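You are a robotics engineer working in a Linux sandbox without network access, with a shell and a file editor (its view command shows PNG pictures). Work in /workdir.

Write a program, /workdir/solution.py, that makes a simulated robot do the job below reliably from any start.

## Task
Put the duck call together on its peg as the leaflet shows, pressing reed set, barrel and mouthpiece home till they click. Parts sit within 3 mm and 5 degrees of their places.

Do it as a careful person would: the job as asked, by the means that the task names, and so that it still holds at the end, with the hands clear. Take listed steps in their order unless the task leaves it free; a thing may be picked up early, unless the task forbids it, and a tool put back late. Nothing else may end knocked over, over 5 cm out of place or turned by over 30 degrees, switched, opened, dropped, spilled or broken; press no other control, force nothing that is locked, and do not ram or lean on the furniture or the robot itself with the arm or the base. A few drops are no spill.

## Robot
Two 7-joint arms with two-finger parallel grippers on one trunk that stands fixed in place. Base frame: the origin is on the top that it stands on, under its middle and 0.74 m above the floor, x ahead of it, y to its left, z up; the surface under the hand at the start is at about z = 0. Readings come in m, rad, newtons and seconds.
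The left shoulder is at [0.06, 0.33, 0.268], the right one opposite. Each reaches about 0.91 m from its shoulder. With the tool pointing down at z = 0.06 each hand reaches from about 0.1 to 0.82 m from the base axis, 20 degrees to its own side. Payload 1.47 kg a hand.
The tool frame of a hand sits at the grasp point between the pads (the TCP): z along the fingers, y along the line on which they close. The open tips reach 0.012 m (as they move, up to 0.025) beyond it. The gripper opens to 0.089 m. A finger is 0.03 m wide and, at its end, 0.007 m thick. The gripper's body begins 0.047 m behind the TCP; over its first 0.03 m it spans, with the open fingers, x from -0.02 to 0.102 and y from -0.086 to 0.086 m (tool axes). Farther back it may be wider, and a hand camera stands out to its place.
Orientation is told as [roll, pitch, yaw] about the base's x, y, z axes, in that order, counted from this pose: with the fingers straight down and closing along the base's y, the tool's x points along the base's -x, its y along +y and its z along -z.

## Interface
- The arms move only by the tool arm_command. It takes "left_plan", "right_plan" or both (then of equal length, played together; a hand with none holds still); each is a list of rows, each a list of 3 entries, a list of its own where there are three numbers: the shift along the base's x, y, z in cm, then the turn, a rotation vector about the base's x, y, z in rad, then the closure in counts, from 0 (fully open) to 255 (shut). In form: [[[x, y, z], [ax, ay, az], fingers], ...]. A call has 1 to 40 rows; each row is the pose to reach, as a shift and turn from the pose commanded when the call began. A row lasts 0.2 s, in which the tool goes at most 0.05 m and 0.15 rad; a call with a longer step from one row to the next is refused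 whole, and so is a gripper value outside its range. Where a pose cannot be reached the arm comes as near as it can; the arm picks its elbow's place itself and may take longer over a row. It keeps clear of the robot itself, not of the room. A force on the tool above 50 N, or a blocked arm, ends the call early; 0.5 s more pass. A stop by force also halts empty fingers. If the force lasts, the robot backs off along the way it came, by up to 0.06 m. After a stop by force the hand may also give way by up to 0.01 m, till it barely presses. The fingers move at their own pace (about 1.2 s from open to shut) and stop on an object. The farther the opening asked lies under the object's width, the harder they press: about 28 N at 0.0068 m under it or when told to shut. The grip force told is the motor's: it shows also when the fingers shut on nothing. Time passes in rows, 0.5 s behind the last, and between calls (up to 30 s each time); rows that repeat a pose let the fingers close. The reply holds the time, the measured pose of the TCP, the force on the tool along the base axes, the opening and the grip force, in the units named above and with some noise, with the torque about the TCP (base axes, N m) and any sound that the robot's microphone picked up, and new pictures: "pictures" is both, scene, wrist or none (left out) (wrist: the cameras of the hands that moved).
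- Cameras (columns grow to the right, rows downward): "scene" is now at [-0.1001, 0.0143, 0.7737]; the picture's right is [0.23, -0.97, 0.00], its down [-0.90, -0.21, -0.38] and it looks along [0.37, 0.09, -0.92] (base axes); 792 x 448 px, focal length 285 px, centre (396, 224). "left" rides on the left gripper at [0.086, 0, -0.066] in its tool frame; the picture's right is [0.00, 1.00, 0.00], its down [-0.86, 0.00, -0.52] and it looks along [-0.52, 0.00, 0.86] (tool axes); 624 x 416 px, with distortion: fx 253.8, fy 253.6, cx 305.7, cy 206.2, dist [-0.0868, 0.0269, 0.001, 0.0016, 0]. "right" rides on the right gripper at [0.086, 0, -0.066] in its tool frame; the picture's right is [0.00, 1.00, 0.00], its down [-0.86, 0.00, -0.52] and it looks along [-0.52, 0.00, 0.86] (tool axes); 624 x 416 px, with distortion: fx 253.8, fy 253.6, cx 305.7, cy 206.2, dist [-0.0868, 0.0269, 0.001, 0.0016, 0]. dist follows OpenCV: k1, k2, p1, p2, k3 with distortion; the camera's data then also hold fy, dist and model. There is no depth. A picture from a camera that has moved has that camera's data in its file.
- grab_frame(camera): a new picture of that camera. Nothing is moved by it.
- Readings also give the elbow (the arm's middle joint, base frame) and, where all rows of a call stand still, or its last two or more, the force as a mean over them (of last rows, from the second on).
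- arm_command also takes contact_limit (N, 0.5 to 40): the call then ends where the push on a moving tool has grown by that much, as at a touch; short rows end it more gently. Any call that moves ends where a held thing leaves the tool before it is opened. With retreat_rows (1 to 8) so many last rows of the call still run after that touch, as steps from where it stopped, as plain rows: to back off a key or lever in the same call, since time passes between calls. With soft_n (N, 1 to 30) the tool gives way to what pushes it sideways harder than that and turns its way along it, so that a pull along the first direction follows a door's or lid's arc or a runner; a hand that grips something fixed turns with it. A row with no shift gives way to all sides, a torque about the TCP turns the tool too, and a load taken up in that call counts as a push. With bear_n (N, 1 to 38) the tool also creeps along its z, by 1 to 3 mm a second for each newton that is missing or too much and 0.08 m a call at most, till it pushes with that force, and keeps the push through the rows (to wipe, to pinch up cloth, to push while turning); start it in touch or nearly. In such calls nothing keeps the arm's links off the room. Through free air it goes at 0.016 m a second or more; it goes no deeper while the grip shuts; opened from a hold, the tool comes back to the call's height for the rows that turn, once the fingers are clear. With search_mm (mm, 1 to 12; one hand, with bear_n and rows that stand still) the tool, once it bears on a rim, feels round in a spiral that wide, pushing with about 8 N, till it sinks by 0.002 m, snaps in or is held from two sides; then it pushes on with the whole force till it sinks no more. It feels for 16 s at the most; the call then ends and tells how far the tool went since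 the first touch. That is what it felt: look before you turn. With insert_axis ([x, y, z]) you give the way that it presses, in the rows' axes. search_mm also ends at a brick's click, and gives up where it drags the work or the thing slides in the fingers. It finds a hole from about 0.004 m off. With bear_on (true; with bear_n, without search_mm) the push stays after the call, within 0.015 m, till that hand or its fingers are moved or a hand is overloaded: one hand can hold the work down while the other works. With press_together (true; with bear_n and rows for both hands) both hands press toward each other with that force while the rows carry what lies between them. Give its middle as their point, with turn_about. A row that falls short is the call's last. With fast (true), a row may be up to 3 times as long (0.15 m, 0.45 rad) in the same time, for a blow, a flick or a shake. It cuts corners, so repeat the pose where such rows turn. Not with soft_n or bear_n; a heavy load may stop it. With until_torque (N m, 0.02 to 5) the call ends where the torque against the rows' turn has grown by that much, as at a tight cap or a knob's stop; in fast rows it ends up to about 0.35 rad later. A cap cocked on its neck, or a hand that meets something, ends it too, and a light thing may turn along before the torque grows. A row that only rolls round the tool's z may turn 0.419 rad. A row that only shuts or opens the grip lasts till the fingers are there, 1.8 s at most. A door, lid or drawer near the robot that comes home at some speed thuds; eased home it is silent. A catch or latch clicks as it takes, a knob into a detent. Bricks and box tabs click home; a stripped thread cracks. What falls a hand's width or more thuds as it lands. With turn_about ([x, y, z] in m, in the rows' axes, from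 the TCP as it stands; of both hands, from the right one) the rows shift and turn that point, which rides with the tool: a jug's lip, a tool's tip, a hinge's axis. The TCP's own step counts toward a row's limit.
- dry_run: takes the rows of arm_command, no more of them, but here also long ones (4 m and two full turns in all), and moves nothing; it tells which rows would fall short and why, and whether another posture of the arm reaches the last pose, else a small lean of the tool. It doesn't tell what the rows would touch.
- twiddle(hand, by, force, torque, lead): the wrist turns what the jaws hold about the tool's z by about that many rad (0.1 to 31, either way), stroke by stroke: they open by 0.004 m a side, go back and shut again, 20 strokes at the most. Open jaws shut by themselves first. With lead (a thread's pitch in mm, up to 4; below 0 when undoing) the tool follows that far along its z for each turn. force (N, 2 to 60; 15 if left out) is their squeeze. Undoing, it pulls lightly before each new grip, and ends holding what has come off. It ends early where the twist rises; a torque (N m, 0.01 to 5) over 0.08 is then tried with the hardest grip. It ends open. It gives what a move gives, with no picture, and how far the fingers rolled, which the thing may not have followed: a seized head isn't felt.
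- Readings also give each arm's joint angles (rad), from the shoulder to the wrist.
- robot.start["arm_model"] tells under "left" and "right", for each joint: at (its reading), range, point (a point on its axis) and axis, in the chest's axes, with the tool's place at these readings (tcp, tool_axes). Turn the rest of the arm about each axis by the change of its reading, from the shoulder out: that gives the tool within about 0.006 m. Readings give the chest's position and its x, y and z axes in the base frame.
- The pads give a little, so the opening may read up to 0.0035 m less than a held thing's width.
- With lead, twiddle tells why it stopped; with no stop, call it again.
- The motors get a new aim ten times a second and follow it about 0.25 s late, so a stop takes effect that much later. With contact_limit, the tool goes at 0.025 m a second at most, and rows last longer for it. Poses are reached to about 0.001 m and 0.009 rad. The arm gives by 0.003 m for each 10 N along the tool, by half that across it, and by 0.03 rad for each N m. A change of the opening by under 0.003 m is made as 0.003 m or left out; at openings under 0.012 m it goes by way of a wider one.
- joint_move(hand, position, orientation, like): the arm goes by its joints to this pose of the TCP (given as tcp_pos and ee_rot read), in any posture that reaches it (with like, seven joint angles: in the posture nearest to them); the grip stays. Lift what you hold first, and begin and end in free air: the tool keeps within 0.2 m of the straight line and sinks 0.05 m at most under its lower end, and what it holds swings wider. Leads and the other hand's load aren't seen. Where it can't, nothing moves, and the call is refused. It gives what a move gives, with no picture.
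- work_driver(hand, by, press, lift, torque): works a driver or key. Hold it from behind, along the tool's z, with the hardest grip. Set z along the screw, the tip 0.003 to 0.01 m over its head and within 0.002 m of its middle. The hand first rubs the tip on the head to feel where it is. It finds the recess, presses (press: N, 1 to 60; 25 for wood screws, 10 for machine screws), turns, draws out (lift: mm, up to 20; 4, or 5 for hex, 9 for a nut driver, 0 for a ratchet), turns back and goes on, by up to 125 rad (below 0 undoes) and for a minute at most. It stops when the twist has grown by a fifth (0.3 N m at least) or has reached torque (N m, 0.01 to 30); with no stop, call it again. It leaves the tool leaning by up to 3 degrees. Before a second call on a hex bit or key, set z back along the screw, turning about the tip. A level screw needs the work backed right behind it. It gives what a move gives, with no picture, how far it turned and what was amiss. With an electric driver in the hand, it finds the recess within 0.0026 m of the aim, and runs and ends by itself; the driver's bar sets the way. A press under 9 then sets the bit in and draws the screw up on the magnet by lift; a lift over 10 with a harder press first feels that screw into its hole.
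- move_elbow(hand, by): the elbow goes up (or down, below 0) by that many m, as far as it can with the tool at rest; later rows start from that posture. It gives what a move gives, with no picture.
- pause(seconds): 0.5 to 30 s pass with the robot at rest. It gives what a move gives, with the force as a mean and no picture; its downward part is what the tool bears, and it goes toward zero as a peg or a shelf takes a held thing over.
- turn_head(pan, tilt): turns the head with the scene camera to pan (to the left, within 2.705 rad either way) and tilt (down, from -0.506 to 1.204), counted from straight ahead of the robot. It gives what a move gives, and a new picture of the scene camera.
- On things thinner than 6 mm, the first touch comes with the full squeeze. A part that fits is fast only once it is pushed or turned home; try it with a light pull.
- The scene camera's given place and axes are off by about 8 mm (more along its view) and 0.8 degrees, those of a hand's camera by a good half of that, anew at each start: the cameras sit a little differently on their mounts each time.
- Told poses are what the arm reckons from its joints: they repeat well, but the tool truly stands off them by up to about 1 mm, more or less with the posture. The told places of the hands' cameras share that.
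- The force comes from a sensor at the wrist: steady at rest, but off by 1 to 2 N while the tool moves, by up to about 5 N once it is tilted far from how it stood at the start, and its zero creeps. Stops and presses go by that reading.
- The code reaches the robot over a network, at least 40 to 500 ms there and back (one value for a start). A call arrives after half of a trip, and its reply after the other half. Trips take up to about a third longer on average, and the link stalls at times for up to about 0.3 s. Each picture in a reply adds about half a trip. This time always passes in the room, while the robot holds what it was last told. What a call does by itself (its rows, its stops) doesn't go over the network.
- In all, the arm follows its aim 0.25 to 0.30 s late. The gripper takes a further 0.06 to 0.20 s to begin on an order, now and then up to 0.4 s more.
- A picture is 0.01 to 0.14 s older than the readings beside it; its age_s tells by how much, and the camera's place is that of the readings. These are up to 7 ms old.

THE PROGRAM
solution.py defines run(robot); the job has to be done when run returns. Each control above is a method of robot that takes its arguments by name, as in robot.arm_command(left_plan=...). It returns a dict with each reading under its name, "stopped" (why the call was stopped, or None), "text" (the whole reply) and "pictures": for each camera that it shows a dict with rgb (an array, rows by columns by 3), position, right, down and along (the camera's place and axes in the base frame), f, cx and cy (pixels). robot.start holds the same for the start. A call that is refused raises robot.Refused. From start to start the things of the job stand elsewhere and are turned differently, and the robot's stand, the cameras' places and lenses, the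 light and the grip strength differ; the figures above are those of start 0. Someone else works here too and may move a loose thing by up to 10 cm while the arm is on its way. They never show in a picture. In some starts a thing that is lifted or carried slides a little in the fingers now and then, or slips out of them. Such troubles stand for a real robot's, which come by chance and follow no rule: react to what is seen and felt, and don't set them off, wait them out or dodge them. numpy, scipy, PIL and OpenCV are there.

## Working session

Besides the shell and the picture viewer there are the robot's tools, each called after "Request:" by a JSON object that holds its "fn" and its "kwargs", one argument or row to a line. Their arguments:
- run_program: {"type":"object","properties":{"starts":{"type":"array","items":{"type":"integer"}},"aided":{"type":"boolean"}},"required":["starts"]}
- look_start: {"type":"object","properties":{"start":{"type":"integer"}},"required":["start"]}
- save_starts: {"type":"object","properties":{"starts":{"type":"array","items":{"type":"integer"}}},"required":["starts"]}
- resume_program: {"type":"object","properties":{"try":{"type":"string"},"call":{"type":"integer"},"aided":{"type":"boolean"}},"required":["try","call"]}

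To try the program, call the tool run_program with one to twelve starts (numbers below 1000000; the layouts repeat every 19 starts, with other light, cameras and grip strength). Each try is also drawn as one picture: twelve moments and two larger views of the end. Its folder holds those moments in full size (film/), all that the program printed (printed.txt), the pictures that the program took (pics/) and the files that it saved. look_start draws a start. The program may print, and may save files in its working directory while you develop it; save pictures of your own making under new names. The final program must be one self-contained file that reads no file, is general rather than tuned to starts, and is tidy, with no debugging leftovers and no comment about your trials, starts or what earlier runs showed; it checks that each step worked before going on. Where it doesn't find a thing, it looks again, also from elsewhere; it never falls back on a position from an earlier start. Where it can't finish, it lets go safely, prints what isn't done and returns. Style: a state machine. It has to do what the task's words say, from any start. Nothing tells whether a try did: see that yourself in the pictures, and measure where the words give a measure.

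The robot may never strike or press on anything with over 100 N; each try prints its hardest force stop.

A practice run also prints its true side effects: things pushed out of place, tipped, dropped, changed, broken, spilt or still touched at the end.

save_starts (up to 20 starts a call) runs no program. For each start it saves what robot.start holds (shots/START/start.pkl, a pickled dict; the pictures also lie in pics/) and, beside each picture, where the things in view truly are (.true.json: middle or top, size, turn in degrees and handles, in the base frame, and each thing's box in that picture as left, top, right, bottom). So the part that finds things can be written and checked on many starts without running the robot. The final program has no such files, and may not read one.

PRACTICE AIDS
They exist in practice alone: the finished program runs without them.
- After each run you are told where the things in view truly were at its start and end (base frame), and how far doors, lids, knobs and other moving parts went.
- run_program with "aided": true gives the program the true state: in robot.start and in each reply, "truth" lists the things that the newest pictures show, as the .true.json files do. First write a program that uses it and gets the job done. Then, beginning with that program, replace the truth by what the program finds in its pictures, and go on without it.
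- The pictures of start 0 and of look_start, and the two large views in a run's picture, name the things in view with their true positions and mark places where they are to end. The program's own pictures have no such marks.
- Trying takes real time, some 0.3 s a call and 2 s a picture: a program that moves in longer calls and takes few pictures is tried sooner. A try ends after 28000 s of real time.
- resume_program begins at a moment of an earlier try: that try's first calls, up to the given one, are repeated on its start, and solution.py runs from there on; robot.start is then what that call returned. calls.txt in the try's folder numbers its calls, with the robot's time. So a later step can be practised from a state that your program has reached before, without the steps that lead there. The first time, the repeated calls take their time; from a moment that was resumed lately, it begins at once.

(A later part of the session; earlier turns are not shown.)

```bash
            raise Setback("a viewpoint could not be reached")

    def see_on_stack(self, part, tilt=45 * DEG):
        """Looks at the stack; the part's pose on it, or None if it is not there."""
        arm, home = self.arm, Pose(self.scene.peg + part.seat * Z)
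        arm.grip(OPEN)
        self.look_from([viewpoint(home((0, 0, part.length)), 0.15, tilt, heading, arm.mount)
                        for heading in HEADINGS])
        view = self.scene.look(arm, 0.0)
        poses = [Pose(home.p + rise * Z, turn(Z * yaw))
                 for rise in np.arange(0, part.inside + 0.006, 0.003)
                 for yaw in (HEADINGS if part is REED else (0,))]
        poses.sort(key=lambda pose: -overlap(part, pose, view)[0])
        spread = (0.0007, 0.0007, 0.003, 0.02, 0.02, 0.3)
        fits = [fit(part, pose, [view], Pose(pose.p), spread, np.array((2, 1, 1, 1)) * MM)
                for pose in poses[:6]]
        score, pose = max(((overlap(part, pose, view)[0] * (0.4 + 0.6 * support), pose)
                           for pose, support in fits), key=lambda f: f[0])
        self.score = score
        return pose if score > 0.25 else None

    # -- handling

    def use(self, arm):
        """Makes an arm the working one, with the other out of its way."""
        self.arm = arm.other
        if not arm.other.park():
            arm.park()
            if not arm.other.park():
                raise Setback(f"the {arm.other.hand} arm could not be moved out of the way")
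        self.arm = arm

    def check_grip(self):
        if abs(self.arm.opening - self.width) > 3 * MM:
            raise Setback(f"the {self.part.name} slipped in or out of the fingers")

    def rest_force(self):
        self.arm.nudge((0, 0, 0))
        return self.arm.force

    def feel_down(self, lowest, most, zero):
        """Goes straight down, giving way sideways, till a click, the lowest height for the tool,
        or a standstill under the most force."""
        arm, clicks, stalled = self.arm, self.rig.clicks, 0
        for _ in range(70):
            force, here = arm.force - zero, arm.pose
            if self.rig.clicks > clicks or here.p[2] < lowest + 0.5 * MM or stalled > 2:
                return
            if force[2] < 0.8:
                arm.glide(here.shifted((lowest - here.p[2]) * Z), step=MM, contact_limit=2.5)
                force = self.rest_force() - zero
            yielding = np.clip(force[:2] * 0.13, -0.6, 0.6)
            arm.nudge(np.r_[yielding, -np.clip((most - force[2]) * 0.25, -0.5, 0.8)] * MM)
            stuck = arm.force[2] - zero[2] > 0.8 * most and here.p[2] - arm.pose.p[2] < 0.15 * MM
            stalled = stalled + 1 if stuck else 0

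    def ease_off(self, zero):
        """Takes the load off the tool, so that it does not spring when the fingers open."""
        for _ in range(5):
            force = self.arm.force - zero
            if np.linalg.norm(force) > 1.5:
                self.arm.nudge(force * (0.12, 0.12, 0.18) * MM)

    def let_go(self, opening):
        self.arm.grip(opening)
        self.held, self.arm.load = None, np.zeros((0, 4))

    def lower_and_release(self, lowest):
        arm, zero = self.arm, self.rest_force()
        self.feel_down(lowest, 3, zero)
        self.ease_off(zero)
        self.let_go(min(max(arm.opening, self.width) + 0.02, OPEN))
        arm.settle(arm.pose.shifted(0.07 * Z))


def run(robot):
    Job(robot).run()
''')
p='src/25_parts.py'; s=open(p).read()
s=s.replace("grip, clear, seat, clicks, slope=0, pieces=None,\n                 rolls=(0,)):","grip, clear, seat, inside, clicks, slope=0,\n                 pieces=None, rolls=(0,)):")
s=s.replace("        self.grip, self.clear, self.seat = np.array(grip) * MM, clear * MM, seat * MM\n","        self.grip, self.clear, self.seat = np.array(grip) * MM, clear * MM, seat * MM\n        self.inside = inside * MM\n")
s=s.replace("and where it is home; slope:","and where it is home; inside: how near to home it is surely in its fit;\n    slope:")
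for a,b in (("seat=19,",20),("seat=68.3,",9),("seat=64,",14),("seat=114,",14),("seat=126,",8.5)): s=s.replace(a,f"{a} inside={b},")
open(p,'w').write(s)
p='src/40_view.py'; s=open(p).read()
s=s.replace("        hidden[-28:] = 1\n","        hidden[-28:] = 1\n        self.in_the_way = in_the_way\n")
open(p,'w').write(s)
E
cat > x_log.py <<'E'


# ---- development hooks
import pickle, time
np.set_printoptions(precision=1,suppress=True,linewidth=200)
TN={'insert':'call insert','reed set':'reed set','barrel':'call barrel','band':'brass band','mouthpiece':'mouthpiece'}
LOG=[]; FULL=[]; CTX={'state':None,'truth':None}
def note(*a): FULL.append(' '.join(str(x) for x in a))
def true_pose(part,T):
    t=[t for t in T or [] if t['name']==TN[part.name]]
    if not t: return None
    t=t[0]; a=(t['yaw']-90)*DEG; k=t['tilt']*DEG
    ax=np.array([np.cos(a)*np.sin(k),np.sin(a)*np.sin(k),np.cos(k)])
    if part is REED: ax[:2]*=-1
    return Pose(np.array(t['centre'])-ax*part.length/2,swing(Z,ax))
def perr(part,P):
    T=true_pose(part,CTX['truth'])
    if T is None or P is None: return '-'
    return f'd{(P(part.middle)-T((0,0,part.length/2)))*1e3} {angle_between(P.axis,T.axis)/DEG:.0f}deg'
class Spy:
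    def __init__(s,r): s.r=r; s.start=r.start; s.Refused=r.Refused
    def __getattr__(s,n):
        def f(**k):
            try: rep=getattr(s.r,n)(**k)
            except s.r.Refused as e: note('   REFUSED',n,str(e)[:150]); raise
            if n=='grab_frame': CTX['truth']=rep.get('truth'); CTX['pic']=rep['pictures'][k['camera']]
            if rep.get('heard'): note('   heard',rep['heard'])
            if rep.get('stopped') and 'as much as was asked' not in rep['stopped']: note('   STOP',n,rep['stopped'][:150])
            if n=='dry_run' and 'fall short' in rep['text']: note('   DRY',rep['text'][:200])
            return rep
        return f
def wrap_(cls,name,after=None,before=None):
    f=getattr(cls,name)
    def g(self,*a,**k):
        if before: before(self,*a)
        r=f(self,*a,**k)
        if after: after(self,r,*a)
        return r
    g.__name__=name; setattr(cls,name,g)
def on_look(sc,v,arm,*a):
    J=CTX['job']; pic={k:CTX['pic'][k] for k in('f','fy','cx','cy','dist')}; pic['png']=cv2.imencode('.png',CTX['pic']['rgb'])[1]
    pp=lambda P:None if P is None else (P.p,P.R)
    LOG.append(dict(tag=CTX['state'],part=J.part.name if len(J.home)<5 else None,hand=arm.hand,pic=pic,pose=pp(arm.pose),w=arm.opening,mount=pp(arm.mount),truth=CTX['truth'],held=pp(J.held),way=v.in_the_way,t=sc.rig.reading['time_s'],places={k.name:pp(p) for k,p in sc.places.items()},stack={k.name:pp(p) for k,p in sc.stack.items()}))
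    if J.held is not None: note('   pic',len(LOG)-1,'held err',perr(J.part,arm.pose@J.held),'w',round(arm.opening*1e3,1))
    else: note('   pic',len(LOG)-1)
def on_state(name):
    def b(J):
        CTX['state']=name; note(f"[{J.rig.reading['time_s']:.0f}s cpu{time.process_time():.0f}] {name}",J.part.name if len(J.home)<5 else '',J.arm.hand)
    return b
def on_update(sc,r,views,things):
    note('   update',' | '.join(f"{t.name[:4]} {sc.places[t](t.middle)*1e3} z{sc.places[t].axis[2]:.1f} {perr(t,sc.places[t]) if t in PARTS else ''}" if t in sc.places else t.name[:4]+' ?' for t in things))
def on_nudge(arm,r,shift):
    J=CTX['job']
    if J.seat is not None: note('     nudge',np.array(shift)*1e3,'at',(arm.pose.p-J.seat.p)*1e3,'F',arm.force)
for n in [n for n in 'survey sight_peg seek approach pick carry fit_on check press align set_down recover leave inspect'.split() if hasattr(Job,n)]: wrap_(Job,n,before=on_state(n))
wrap_(Scene,'look',on_look); wrap_(Scene,'update',on_update); wrap_(Arm,'nudge',on_nudge)
wrap_(Job,'see_on_stack',lambda J,P,part,*a:note('   on stack',None if P is None else f'{(P.p-J.scene.peg-part.seat*Z)*1e3} tilt {angle_between(P.axis,Z)/DEG:.1f} yaw {np.arctan2(P.R[1,0],P.R[0,0])/DEG:.1f}',round(getattr(J,'score',0),2),perr(part,P),[(t['centre'],t['yaw'],t['tilt']) for t in CTX['truth'] or [] if t['name']==TN[part.name]]))
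wrap_(Job,'pick',before=lambda J:note('   grasp',J.grasp.kind and (round(J.grasp.kind[0]/DEG),J.grasp.kind[1]),'wide',round(J.grasp.wide*1e3),'cost',round(J.grasp.cost,1)))
_print=print
def print(*a): note('!!',*a); _print(*a)
def run(robot):
    J=CTX['job']=Job(Spy(robot))
    try: J.run()
    finally:
        pickle.dump(dict(log=LOG,full=np.packbits(J.scene.room.full)),open('log.pkl','wb')); open('full.txt','w').write('\n'.join(FULL)+'\n')
E
cd ..; sh dev/build.sh dev/x_log.py; python dev/t13.py "[5,9,10,11]" 2>&1 | tail -3
```

```text
    for thing, pose in places.items():
                       ^^^^^^^^^^^^
AttributeError: 'dict_items' object has no attribute 'items'
```

```bash
cd /workdir && wc -l dev/src/*.py dev/x_log.py && cat dev/build.sh
```

```text
   76 dev/src/00_head.py
  107 dev/src/10_kin.py
   45 dev/src/20_world.py
  104 dev/src/25_parts.py
  253 dev/src/30_arm.py
  223 dev/src/40_view.py
  120 dev/src/45_sight.py
   78 dev/src/47_mount.py
   69 dev/src/50_grasp.py
  117 dev/src/60_scene.py
  456 dev/src/70_job.py
   65 dev/x_log.py
 1713 total
#!/bin/bash
# build.sh [extra test file]: concatenates the sources (and a test driver) into solution.py
cd /workdir; cat dev/src/*.py $@ > solution.py; python3 -m py_compile solution.py
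```

```bash
cd /workdir && cat dev/src/00_head.py dev/src/10_kin.py dev/src/20_world.py dev/src/25_parts.py dev/src/30_arm.py
```

```text
"""Puts the duck call together on its peg: insert, reed set, barrel, band, mouthpiece.

Lengths are in metres and angles in radians, in the robot's base frame unless said otherwise.
"""
import cv2
import numpy as np
from scipy import ndimage
from scipy.spatial.transform import Rotation

HANDS = ("left", "right")
SIDE = {"left": 1.0, "right": -1.0}
X, Y, Z = np.eye(3)
DOWN = np.diag([-1.0, 1.0, -1.0])      # tool axes with the fingers down, closing along y
MM = 0.001
DEG = np.pi / 180


# ---------------------------------------------------------------- geometry

def turn(vector):
    """Rotation matrix of a rotation vector."""
    return Rotation.from_rotvec(vector).as_matrix()


def turn_of(matrix):
    """Rotation vector of a rotation matrix."""
    return Rotation.from_matrix(matrix).as_rotvec()


def unit(v):
    return v / np.linalg.norm(v, axis=-1, keepdims=True)


def angle_between(a, b):
    return float(np.arccos(np.clip(unit(a) @ unit(b), -1, 1)))


def swing(a, b):
    """The least rotation that takes direction a to direction b."""
    axis = np.cross(a, b)
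    if np.linalg.norm(axis) < 1e-9:
        axis = np.cross(a, X if abs(a[0]) < 0.9 else Y)
    return turn(unit(axis) * angle_between(a, b))


def wrap(angle):
    return (angle + np.pi) % (2 * np.pi) - np.pi


class Pose:
    """A frame: origin p, and axes as the columns of R."""

    def __init__(self, p=(0, 0, 0), R=np.eye(3)):
        self.p, self.R = np.array(p, float), np.array(R, float)

    def __matmul__(self, other):
        return Pose(self.p + self.R @ other.p, self.R @ other.R)

    def __call__(self, points):
        return np.asarray(points) @ self.R.T + self.p

    def inverse(self):
        return Pose(-self.R.T @ self.p, self.R.T)

    def shifted(self, by):
        return Pose(self.p + by, self.R)

    def turned(self, vector, about):
        R = turn(vector)
        return Pose(about + R @ (self.p - about), R @ self.R)

    @property
    def axis(self):
        return self.R[:, 2]


# ---------------------------------------------------------------- arm model

OPEN = 0.0888


def tip_reach(opening):
    """How far the finger tips lie beyond the TCP; the fingers swing on an arc as they close."""
    return np.sqrt(0.055 ** 2 - (0.0355 - (OPEN - opening) / 2) ** 2) - 0.030


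def hand_balls(opening):
    """The hand as balls (x, y, z, radius) in the tool frame."""
    tip, half = tip_reach(opening), opening / 2
    balls = [(0.083, y, -0.068, 0.021) for y in (-0.01, 0.01)]
    balls += [(0.07, 0, -0.1, 0.02), (0.05, 0, -0.13, 0.02), (0, 0, -0.16, 0.045),
              (-0.05, 0, -0.16, 0.025)]
    for s in (-1, 1):
        balls += [(x, s * (half + 0.0035), tip - z, 0.0045)
                  for x in (-0.012, 0, 0.012) for z in (0.0035, 0.012, 0.02, 0.029)]
        balls += [(0, s * (half + 0.007), tip - z, 0.008) for z in (0.023, 0.033, 0.043)]
        balls += [(0, s * (half + 0.02), tip - 0.06, 0.019),
                  (0, s * (half / 2 + 0.042), tip - 0.082, 0.021),
                  (0, s * 0.02, -0.095, 0.04), (0, s * 0.012, -0.125, 0.04)]
    return np.array(balls)


class Kinematics:
    """One arm's forward and inverse kinematics, for many postures at once."""

    # Joint that carries the ball; its centre (ahead, outward, up) from the shoulder with the arm
    # straight up; its radius.
    BALLS = [(1, (0, 0, 0), 0.055), (1, (0, -0.075, 0), 0.055), (1, (0, -0.075, 0.115), 0.06),
             (1, (0, 0, 0.12), 0.055), (2, (0, 0, 0.21), 0.052), (2, (0.0525, 0, 0.293), 0.06),
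             (3, (0.0525, 0.08, 0.293), 0.055), (3, (-0.025, 0.08, 0.34), 0.055),
             (3, (-0.025, 0, 0.37), 0.052), (3, (-0.025, 0, 0.44), 0.045),
             (4, (-0.025, 0, 0.51), 0.045), (4, (-0.025, 0.04, 0.57), 0.04),
             (4, (-0.025, 0.055, 0.6355), 0.045), (5, (-0.025, 0, 0.6355), 0.048),
             (5, (-0.101, 0, 0.615), 0.048), (5, (-0.101, 0, 0.68), 0.045)]

    def __init__(self, start, hand):
        model = start["arm_model"][hand]
        chest = Pose(start["chest position"], np.transpose(start["chest axes"]))
        self.low, self.high = np.transpose(model["range"])
        self.low[4], self.high[4] = -2.1, 2.1       # no postures with the wrist flipped over
        self.points = chest(model["point"])
        self.axes = unit(np.array(model["axis"]) @ chest.R.T)
        tool = chest @ Pose(model["tcp"], turn(turn_of(np.transpose(model["tool_axes"]))))
        R, t = self.links(-np.array([model["at"]]))
        self.tool = Pose(t[0, 6], R[0, 6]) @ tool
        self.points = np.einsum("jab,jb->ja", R[0], self.points) + t[0]
        self.axes = np.einsum("jab,jb->ja", R[0], self.axes)
        self.shoulder = self.points[1]
        self.carrier = [b[0] for b in self.BALLS]
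        self.centres = self.shoulder + np.array([b[1] for b in self.BALLS]) * (1, SIDE[hand], 1)
        self.radii = np.array([b[2] for b in self.BALLS])

    def links(self, q):
        """Rigid motion (R, t) of each link for postures q (n x 7)."""
        R, t = np.eye(3)[None], np.zeros((1, 3))
        Rs, ts = [], []
        for j in range(7):
            K = np.cross(np.eye(3), self.axes[j])
            a = q[:, j, None, None]
            own = np.eye(3) + np.sin(a) * K + (1 - np.cos(a)) * (K @ K)
            t = t + (R @ (self.points[j] - own @ self.points[j])[..., None])[..., 0]
            R = R @ own
            Rs.append(R)
            ts.append(t)
        return np.stack(Rs, 1), np.stack(ts, 1)

    def pose(self, q):
        R, t = self.links(np.array([q]))
        return Pose(t[0, 6], R[0, 6]) @ self.tool

    def solve(self, poses, seeds, rounds=40):
        """Postures near the seeds that reach the poses, and which of them do."""
        goal_p, goal_R = np.array([g.p for g in poses]), np.array([g.R for g in poses])
        q = np.array(seeds, float)
        for _ in range(rounds):
            R, t = self.links(q)
            p = R[:, 6] @ self.tool.p + t[:, 6]
            twist = turn_of(goal_R @ (R[:, 6] @ self.tool.R).transpose(0, 2, 1))
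            error = np.hstack([goal_p - p, 0.3 * twist])
            reached = np.linalg.norm(error, axis=1) < 2e-4
            if reached.all():
                break
            axes = np.einsum("njab,jb->nja", R, self.axes)
            points = np.einsum("njab,jb->nja", R, self.points) + t
            J = np.concatenate([np.cross(axes, p[:, None] - points), 0.3 * axes], 2)
            gram = J.transpose(0, 2, 1) @ J + 2e-4 * np.eye(6)
            step = (J @ np.linalg.solve(gram, error[..., None]))[..., 0]
            step *= 0.5 / np.maximum(np.abs(step).max(1, keepdims=True), 0.5)
            q = np.clip(q + step, self.low + 0.04, self.high - 0.04)
        return q, reached

    def balls(self, q, carried):
        """Ball centres (n x m x 3) and radii of the arm, followed by the carried balls."""
        R, t = self.links(q)
        arm = np.einsum("njab,jb->nja", R[:, self.carrier], self.centres) + t[:, self.carrier]
        hand = self.tool(carried[:, :3]) @ R[:, 6].transpose(0, 2, 1) + t[:, 6, None]
        return np.concatenate([arm, hand], 1), np.r_[self.radii, carried[:, 3]]

    def slack(self, q):
        """How far each posture is from its nearest joint limit."""
        return np.minimum(q - self.low, self.high - q).min(-1)


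# ---------------------------------------------------------------- obstacles

class Box:
    def __init__(self, pose, low, high):
        self.pose, self.back = pose, pose.inverse()
        self.middle, self.half = np.add(low, high) / 2, np.subtract(high, low) / 2

    def distance(self, points):
        d = np.abs(self.back(points) - self.middle) - self.half
        return np.linalg.norm(np.maximum(d, 0), axis=-1) + np.minimum(d.max(-1), 0)

    def corners(self):
        return self.pose(self.middle + self.half * (np.indices((2, 2, 2)).reshape(3, 8).T * 2 - 1))


class Drum:
    """A cylinder from a to b."""

    def __init__(self, a, b, radius):
        a, b = np.array(a, float), np.array(b, float)
        self.middle, self.axis = (a + b) / 2, unit(b - a)
        self.half, self.radius = np.linalg.norm(b - a) / 2, radius

    def distance(self, points):
        d = points - self.middle
        along = d @ self.axis
        out = np.sqrt(np.maximum((d * d).sum(-1) - along ** 2, 0)) - self.radius
        end = np.abs(along) - self.half
        inside = np.minimum(np.maximum(out, end), 0)
        return np.hypot(np.maximum(out, 0), np.maximum(end, 0)) + inside

    def corners(self):
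        a = np.arange(16) * np.pi / 8
        ring = self.radius * np.c_[np.cos(a), np.sin(a), 0 * a] @ swing(Z, self.axis).T
        return np.vstack([self.middle + s * self.half * self.axis + ring for s in (-1, 1)])


MAST = [Drum((0, 0, 0), (0, 0, 0.046), 0.051), Drum((0, 0, 0), (0, 0, 0.09), 0.036),
        Box(Pose(), (-0.08, -0.023, 0.088), (0.078, 0.023, 0.116)),
        Drum((-0.01, 0, 0.11), (-0.13, 0, 0.75), 0.022),
        Drum((-0.11, 0, 0.7), (-0.11, 0, 0.9), 0.09)]
COLUMNS = [Drum((0.06, y, 0), (0.06, y, top), radius)
           for y in (-0.33, 0.33) for top, radius in ((0.012, 0.064), (0.2, 0.048))]




# ---------------------------------------------------------------- the things on the bench

def turned(profile, arc=np.pi, count=36):
    """Convex pieces of a solid of revolution from (height, radius) pairs in mm."""
    a = np.linspace(-arc, arc, count + 1)
    rings = [np.c_[r * np.cos(a), r * np.sin(a), np.full(len(a), z)] * MM for z, r in profile]
    return [np.vstack([low, high]) for low, high in zip(rings, rings[1:]) if high[0, 2] > low[0, 2]]


def tube(inner, outer, length):
    """Convex pieces of a tube given in mm."""
    a = np.linspace(-0.21, 0.21, 3)
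    piece = np.vstack([np.c_[r * np.cos(a), r * np.sin(a), np.full(3, z)] * MM
                       for r in (inner, outer) for z in (0, length)])
    return [piece @ turn(Z * k * np.pi / 8).T for k in range(16)]


def brick(low, high):
    """The corners of a box given in mm."""
    return np.stack(np.meshgrid(*zip(low, high)), -1).reshape(-1, 3) * MM


def circle(z, radius, y=0):
    """A level circle given in mm."""
    a = np.arange(36) * np.pi / 18
    return np.c_[radius * np.cos(a), y + radius * np.sin(a), np.full(36, z)] * MM


class Thing:
    """Something that is looked for.

    It has a colour, convex pieces, rims (closed lines on its end faces) and ways it can rest.
    """

    def __init__(self, name, colour, pieces, rims, rests):
        self.name, self.colour, self.pieces, self.rims, self.rests = name, colour, pieces, rims, rests
        self.corners = np.vstack(pieces)
        self.middle = (self.corners.min(0) + self.corners.max(0)) / 2
        self.size = np.ptp(self.corners, axis=0)

    def shapes(self, pose):
        return [Box(pose, piece.min(0), piece.max(0)) for piece in self.pieces]


class Part(Thing):
    """A turned part. Its frame lies in its lower end, with z along it as it is to stand.

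    Figures are given in mm. profile: (height, radius) pairs; grip: the heights between which it
    is gripped; clear, seat: the height of its lower end over the bench where it passes the top
    of the stack, and where it is home; inside: how near to home it is surely in its fit;
    slope: the angle (degrees) at which it lies on its side.
    """

    def __init__(self, name, colour, profile, rims, grip, clear, seat, inside, clicks, slope=0,
                 pieces=None, rolls=(0,)):
        self.clicks, self.profile = clicks, np.array(profile) * MM
        self.grip, self.clear, self.seat = np.array(grip) * MM, clear * MM, seat * MM
        self.inside = inside * MM
        self.length, self.radius = self.profile.max(0)
        self.width = 2 * np.interp(self.grip.mean(), *self.profile.T)
        self.stands = self.length < 6 * self.radius
        rests = [turn(Z * yaw) @ turn(-Y * (90 + slope) * DEG) @ turn(Z * roll * DEG)
                 for yaw in np.arange(16) * np.pi / 8 for roll in rolls]
        rests += [np.eye(3), turn(X * np.pi)] if self.stands else []
        super().__init__(name, colour, pieces or turned(profile), rims, rests)

    def shapes(self, pose):
        return [Drum(pose.p, pose.p + self.length * pose.axis, self.radius)]

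    def balls(self, pose):
        heights = np.linspace(self.radius / 2, self.length - self.radius / 2, 4)
        return np.c_[pose.p + heights[:, None] * pose.axis, np.full(4, self.radius)]


BLOCK_TOP, PEG_TOP = 0.018, 0.046
FLAT = [turn(Z * yaw) for yaw in np.arange(-6, 6) * np.pi / 12]
BLOCK = Thing("peg block", "brown", [brick((-34, -49, 0), (34, 49, 18))],
              [brick((-34, -49, 18), (34, 49, 18))[[0, 2, 6, 4]],
               circle(19, 4, -38), circle(19, 4, 38), circle(46, 4.2)], FLAT)
SOCKET = Thing("socket", "tan", [brick((-22, -34, 0), (22, 34, 5))] + turned([(5, 12.7), (20, 12.7)]),
               [circle(20, 6.4)], FLAT)
INSERT = Part("insert", "dark",
              [(0, 15.8), (3, 15.8), (12, 13.0), (20, 11.5), (29, 11.5), (35, 14.5), (45, 14.5),
               (45, 9.5), (60, 9.5), (63, 8.6)],
              [circle(63, 8.6), circle(63, 6.2), circle(0, 15.8), circle(0, 6.2)],
              grip=(35, 45), clear=46, seat=19, inside=20, clicks=False, slope=2)
REED_BODY = [(0, 4.8), (3, 6.0), (13.5, 6.0), (13.5, 7.8), (27, 7.8)]
BOARD = turned([(37, 7.5), (56, 7.5)], 1.65, 18)[0] * (-1, 1, 1)
REED = Part("reed set", "white", REED_BODY + [(56, 7.8)], [BOARD[19:]],
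            grip=(15.5, 27), clear=82, seat=68.3, inside=9, clicks=True, rolls=(0, 90, 180, 270),
            pieces=turned(REED_BODY) + turned([(27, 7.4), (37, 7.4)]) + [BOARD])
BARREL = Part("barrel", "green",
              [(0, 14.5), (3, 16.2), (14, 16.2), (21, 14.0), (28, 16.2), (50, 16.2), (50, 12.5),
               (69, 12.5), (72, 11.3)], [circle(72, 10), circle(0, 10)],
              grip=(28, 50), clear=124.3, seat=64, inside=14, clicks=True)
BAND = Part("band", "brass", [(0, 17.4), (12, 17.4)],
            [circle(z, r) for z in (0, 12) for r in (13.5, 17.4)],
            grip=(2, 12), clear=136, seat=114, inside=14, clicks=False, pieces=tube(13.3, 17.4, 12))
MOUTHPIECE = Part("mouthpiece", "dark", [(0, 16.2), (8, 16.2), (19, 12.6), (24, 13.6), (28, 13.4)],
                  [circle(28, 13.4), circle(28, 7.6), circle(0, 16.2), circle(0, 13)],
                  grip=(2, 8), clear=136, seat=126, inside=8.5, clicks=True, slope=7)
PARTS = (INSERT, REED, BARREL, BAND, MOUTHPIECE)
# ---------------------------------------------------------------- moving an arm

class Setback(Exception):
    """A step did not work; the state machine decides what to do about it."""


class Rig:
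    """The robot with its newest readings, and what is known to be in its way."""

    def __init__(self, robot):
        self.robot, self.reading = robot, robot.start
        self.obstacles, self.clicks = {}, 0
        self.arms = {hand: Arm(self, hand) for hand in HANDS}

    def room_for(self, centres, radii, touch=()):
        """Free space round balls; bigger ones are given more room.

        Small ones (the fingers and their load) may come up to the things named in touch.
        """
        exempt = np.where(radii < 0.0195, 1.0, 0.0)
        near = centres[..., 2] + exempt * ("bench" in touch)
        for name, shapes in self.obstacles.items():
            for shape in shapes:
                near = np.minimum(near, shape.distance(centres) + exempt * (name in touch))
        near -= 0.25 * radii
        for shape in MAST + COLUMNS:
            near = np.minimum(near, shape.distance(centres))
        return near - radii

    def call(self, control, **arguments):
        self.reading = getattr(self.robot, control)(**arguments)
        self.clicks += any(sound in str(self.reading.get("heard")) for sound in ("snap", "click"))
        return self.reading


class Arm:
    GAPS = (0.025, 0.01)        # the room that is wanted on the way, and the least that will do
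    PARKED = (1.0, -0.35, -1.7, 1.6, -0.35, 1.55)

    def __init__(self, rig, hand):
        self.rig, self.hand = rig, hand
        self.model = Kinematics(rig.robot.start, hand)
        self.closure, self.mount = 0, NOMINAL_MOUNT
        self.load = np.zeros((0, 4))        # what the hand holds, as balls in the tool frame
        self.random = np.random.default_rng(0)

    def read(self, name):
        return np.array(self.rig.reading[f"{self.hand}_{name}"], float)

    @property
    def pose(self):
        return Pose(self.read("tcp_pos"),
                    Rotation.from_euler("xyz", self.read("ee_rot")).as_matrix() @ DOWN)

    @property
    def q(self):
        return self.read("joint angles")

    @property
    def opening(self):
        return min(float(self.read("grip_width")), OPEN)

    @property
    def force(self):
        return self.read("contact_force")

    @property
    def other(self):
        return self.rig.arms[HANDS[self.hand == "left"]]

    def carried(self):
        return np.vstack([hand_balls(self.opening), self.load])

    # -- planning

    def gap(self, q, carried=None, touch=(), alone=False):
        """Least free space round the arm in each posture; alone leaves the other arm aside."""
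        carried = self.carried() if carried is None else carried
        centres, radii = self.model.balls(np.atleast_2d(q), carried)
        gap = self.rig.room_for(centres[:, 4:], radii[4:], touch).min(1)
        big = np.flatnonzero(radii > 0.018)
        wrist = big[big >= 12]
        pairs = [(centres[:, wrist], radii[wrist], centres[:, :5], radii[:5])]
        if not alone:
            theirs, their_radii = self.other.model.balls(self.other.q[None], self.other.carried())
            wide = their_radii > 0.018
            pairs.append((centres[:, big], radii[big], theirs[:, wide], their_radii[wide] + 0.018))
        for a, ra, b, rb in pairs:
            apart = np.linalg.norm(a[:, :, None] - b[:, None], axis=-1) - ra[:, None] - rb
            gap = np.minimum(gap, apart.min((1, 2)))
        return gap

    def postures(self, poses):
        """Postures that reach the poses: (index of the pose, posture), several for each."""
        seeds, index = [], []
        for i, pose in enumerate(poses):
            to = pose.p - 0.2 * pose.axis - self.model.shoulder
            heading = -SIDE[self.hand] * np.arctan2(to[1], to[0])
            for twist in (-0.9, 0.0, 0.9):
                for wrist, roll in ((0, -2.0), (0, 0.0), (0, 2.0), (-1.5, 0.0), (1.5, 0.0)):
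                    seeds.append((heading - twist, -0.3, twist, 2.4, wrist, 1.0, roll))
                    index.append(i)
        index = np.array(index)
        q, reached = self.model.solve([poses[i] for i in index], seeds)
        return index[reached], q[reached]

    def strain(self, q):
        """How awkward postures are: near a joint's limit, twisted, or with the elbow low."""
        elbow = self.model.balls(q, np.zeros((0, 4)))[0][:, 5, 2]
        return (6 * np.maximum(0.35 - self.model.slack(q), 0) + 0.25 * np.abs(q[:, 2])
                + 0.1 * np.abs(q[:, 4]) + 8 * np.maximum(0.45 - elbow, 0))

    def follow(self, q, goals, steps=4):
        """Postures (steps x n x 7) on straight ways from q to the goals; which ways succeed."""
        R, t = self.model.links(q)
        starts = [Pose(t[i, 6], R[i, 6]) @ self.model.tool for i in range(len(q))]
        twists = turn_of(np.array([g.R @ s.R.T for s, g in zip(starts, goals)]))
        way, fine = [], np.ones(len(q), bool)
        for share in np.arange(1, steps + 1) / steps:
            between = [Pose(s.p + share * (g.p - s.p), turned @ s.R)
                       for s, g, turned in zip(starts, goals, turn(share * twists))]
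            after, reached = self.model.solve(between, q, 12)
            fine &= reached & (np.abs(after - q).max(1) < 0.7)
            way.append(after)
            q = after
        return np.array(way), fine

    def route(self, goal):
        """Corner postures of a free way through joint space, or None."""
        start = self.q

        def free(corners, wanted):
            path = np.vstack([np.linspace(a, b, int(np.abs(b - a).max() / 0.035) + 2)
                              for a, b in zip(corners, corners[1:])])
            gaps = self.gap(path)
            # Near its ends a way need not have more room than they have.
            need = [gaps[k] - 2 * MM + 0.04 * np.abs(path - path[k]).max(1) for k in (0, -1)]
            return (gaps > np.minimum(wanted, np.minimum(*need))).all()

        if free([start, goal], self.GAPS[0]):
            return [goal]
        ends = [self.model.pose(start), self.model.pose(goal)]
        raised = [Pose((*e.p[:2], max(e.p[2] + 0.03, height)), e.R)
                  for height in (0.15, 0.22, 0.34) for e in ends]
        above = self.model.solve(raised, [start, goal] * 3)[0].reshape(3, 2, 7)
        ways = [[]] + [way for a, b in above for way in ([a], [b], [a, b])]
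        for spread in np.linspace(0.2, 1.0, 90):
            a, b = above[self.random.integers(3)]
            via = (a + b) / 2 + spread * self.random.normal(size=7) * (1, 0.7, 0.7, 0.7, 1, 1, 1)
            via = np.clip(via, self.model.low + 0.1, self.model.high - 0.1)
            if self.gap(via)[0] > self.GAPS[1]:
                ways += [[via], [a, via, b]]
        ways.sort(key=lambda w: np.linalg.norm(np.diff([start, *w, goal], axis=0), axis=1).sum())
        tries = [(w, self.GAPS[0]) for w in ways[:25]] + [(w, self.GAPS[1]) for w in ways]
        return next(([*w, goal] for w, wanted in tries if free([start, *w, goal], wanted)), None)

    # -- moving

    def travel(self, goal):
        """Goes through free air to a posture; tells whether it got there."""
        corners = self.route(goal)
        if corners is None:
            return False
        for corner in corners:
            start = self.q
            count = int(np.ceil((np.abs(corner - start) / (1, 1, 1, 1, 1.5, 1.5, 3)).max() + 1e-6))
            for q in np.linspace(start, corner, count + 1)[1:]:
                pose = self.model.pose(q)
                angles = Rotation.from_matrix(pose.R @ DOWN).as_euler("xyz")
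                try:
                    reply = self.rig.call("joint_move", hand=self.hand, position=pose.p.tolist(),
                                          orientation=angles.tolist(), like=q.tolist())
                except self.rig.robot.Refused:
                    return False
                if reply["stopped"]:
                    raise Setback(f"a move was stopped: {reply['stopped']}")
                if np.abs(self.q - q).max() > 0.5:
                    return False
        return True

    def options(self, ways, carried=None, touch=(), alone=False):
        """Postures from which ways can be followed, best first, as (cost, way's index, posture).

        A way is a list of tool poses: a start in free air, then the ends of straight moves.
        """
        index, first = self.postures([way[0] for way in ways])
        if not len(first):
            return []
        _, distinct = np.unique(np.c_[index, np.round(first / 0.35)], axis=0, return_index=True)
        index, first = index[distinct], first[distinct]
        gap = self.gap(first, carried, alone=alone) - 0.004
        strain, q = self.strain(first), first
        for leg in range(1, len(ways[0])):
            steps, fine = self.follow(q, [ways[i][leg] for i in index])
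            for q in steps:
                gap = np.minimum(gap, np.where(fine, self.gap(q, carried, touch, alone), -1))
                strain = np.maximum(strain, self.strain(q))
        cost = strain + 0.06 * np.abs(first - self.q).sum(1) + 2e4 * np.maximum(0.014 - gap, 0) ** 2
        return [(cost[k], index[k], first[k]) for k in np.argsort(cost) if gap[k] > 0]

    def reach(self, ways, costs=None, carried=None, touch=()):
        """Travels to the start of whichever way is easiest; returns its index, or None."""
        options = self.options(ways, carried, touch)
        if costs is not None:
            options.sort(key=lambda option: option[0] + costs[option[1]])
        for _, i, q in options[:8]:
            if self.travel(q) and all(self.can_glide(pose) for pose in ways[i][1:]):
                return i
        return None

    def park(self):
        """Folds the arm away to its own side."""
        q = np.r_[self.PARKED, np.clip(self.q[6], -2.5, 2.5)]
        return np.abs(q - self.q).max() < 0.1 or self.travel(q)

    def rows(self, goal, step, hold=0):
        here = self.pose
        shift, twist = goal.p - here.p, turn_of(goal.R @ here.R.T)
        count = int(np.ceil(max(np.linalg.norm(shift) / step, np.linalg.norm(twist) / 0.12, 1)))
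        count = min(count, 40 - hold)
        shares = np.r_[np.arange(1, count + 1) / count, np.ones(hold)]
        return [[(100 * s * shift).tolist(), (s * twist).tolist(), self.closure] for s in shares]

    def can_glide(self, goal):
        reply = self.rig.robot.dry_run(**{self.hand + "_plan": self.rows(goal, 0.02)})
        return "fall short" not in reply["text"]

    def glide(self, goal, step=0.025, hold=0, **options):
        """Moves the tool straight to a pose; returns the reply."""
        plan = {self.hand + "_plan": self.rows(goal, step, hold)}
        return self.rig.call("arm_command", pictures="none", **plan, **options)

    def settle(self, goal, **options):
        """Glides to a pose and trims what error is left."""
        for _ in range(3):
            if self.glide(goal, hold=1, **options)["stopped"]:
                raise Setback(f"a move was stopped: {self.rig.reading['stopped']}")
            here = self.pose
            if (np.linalg.norm(goal.p - here.p) < 0.4 * MM
                    and np.linalg.norm(turn_of(goal.R @ here.R.T)) < 0.006):
                break

    def nudge(self, shift):
        """Shifts the tool's aim a little, and lets the force settle."""
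        row = [(100 * np.array(shift)).tolist(), [0, 0, 0], self.closure]
        self.rig.call("arm_command", pictures="none", **{self.hand + "_plan": [row] * 3})

    def grip(self, opening):
        self.closure = int(np.clip(round(255 * (1 - opening / OPEN)), 0, 255))
        self.rig.call("arm_command", pictures="none",
                      **{self.hand + "_plan": [[[0, 0, 0], [0, 0, 0], self.closure]] * 2})
```

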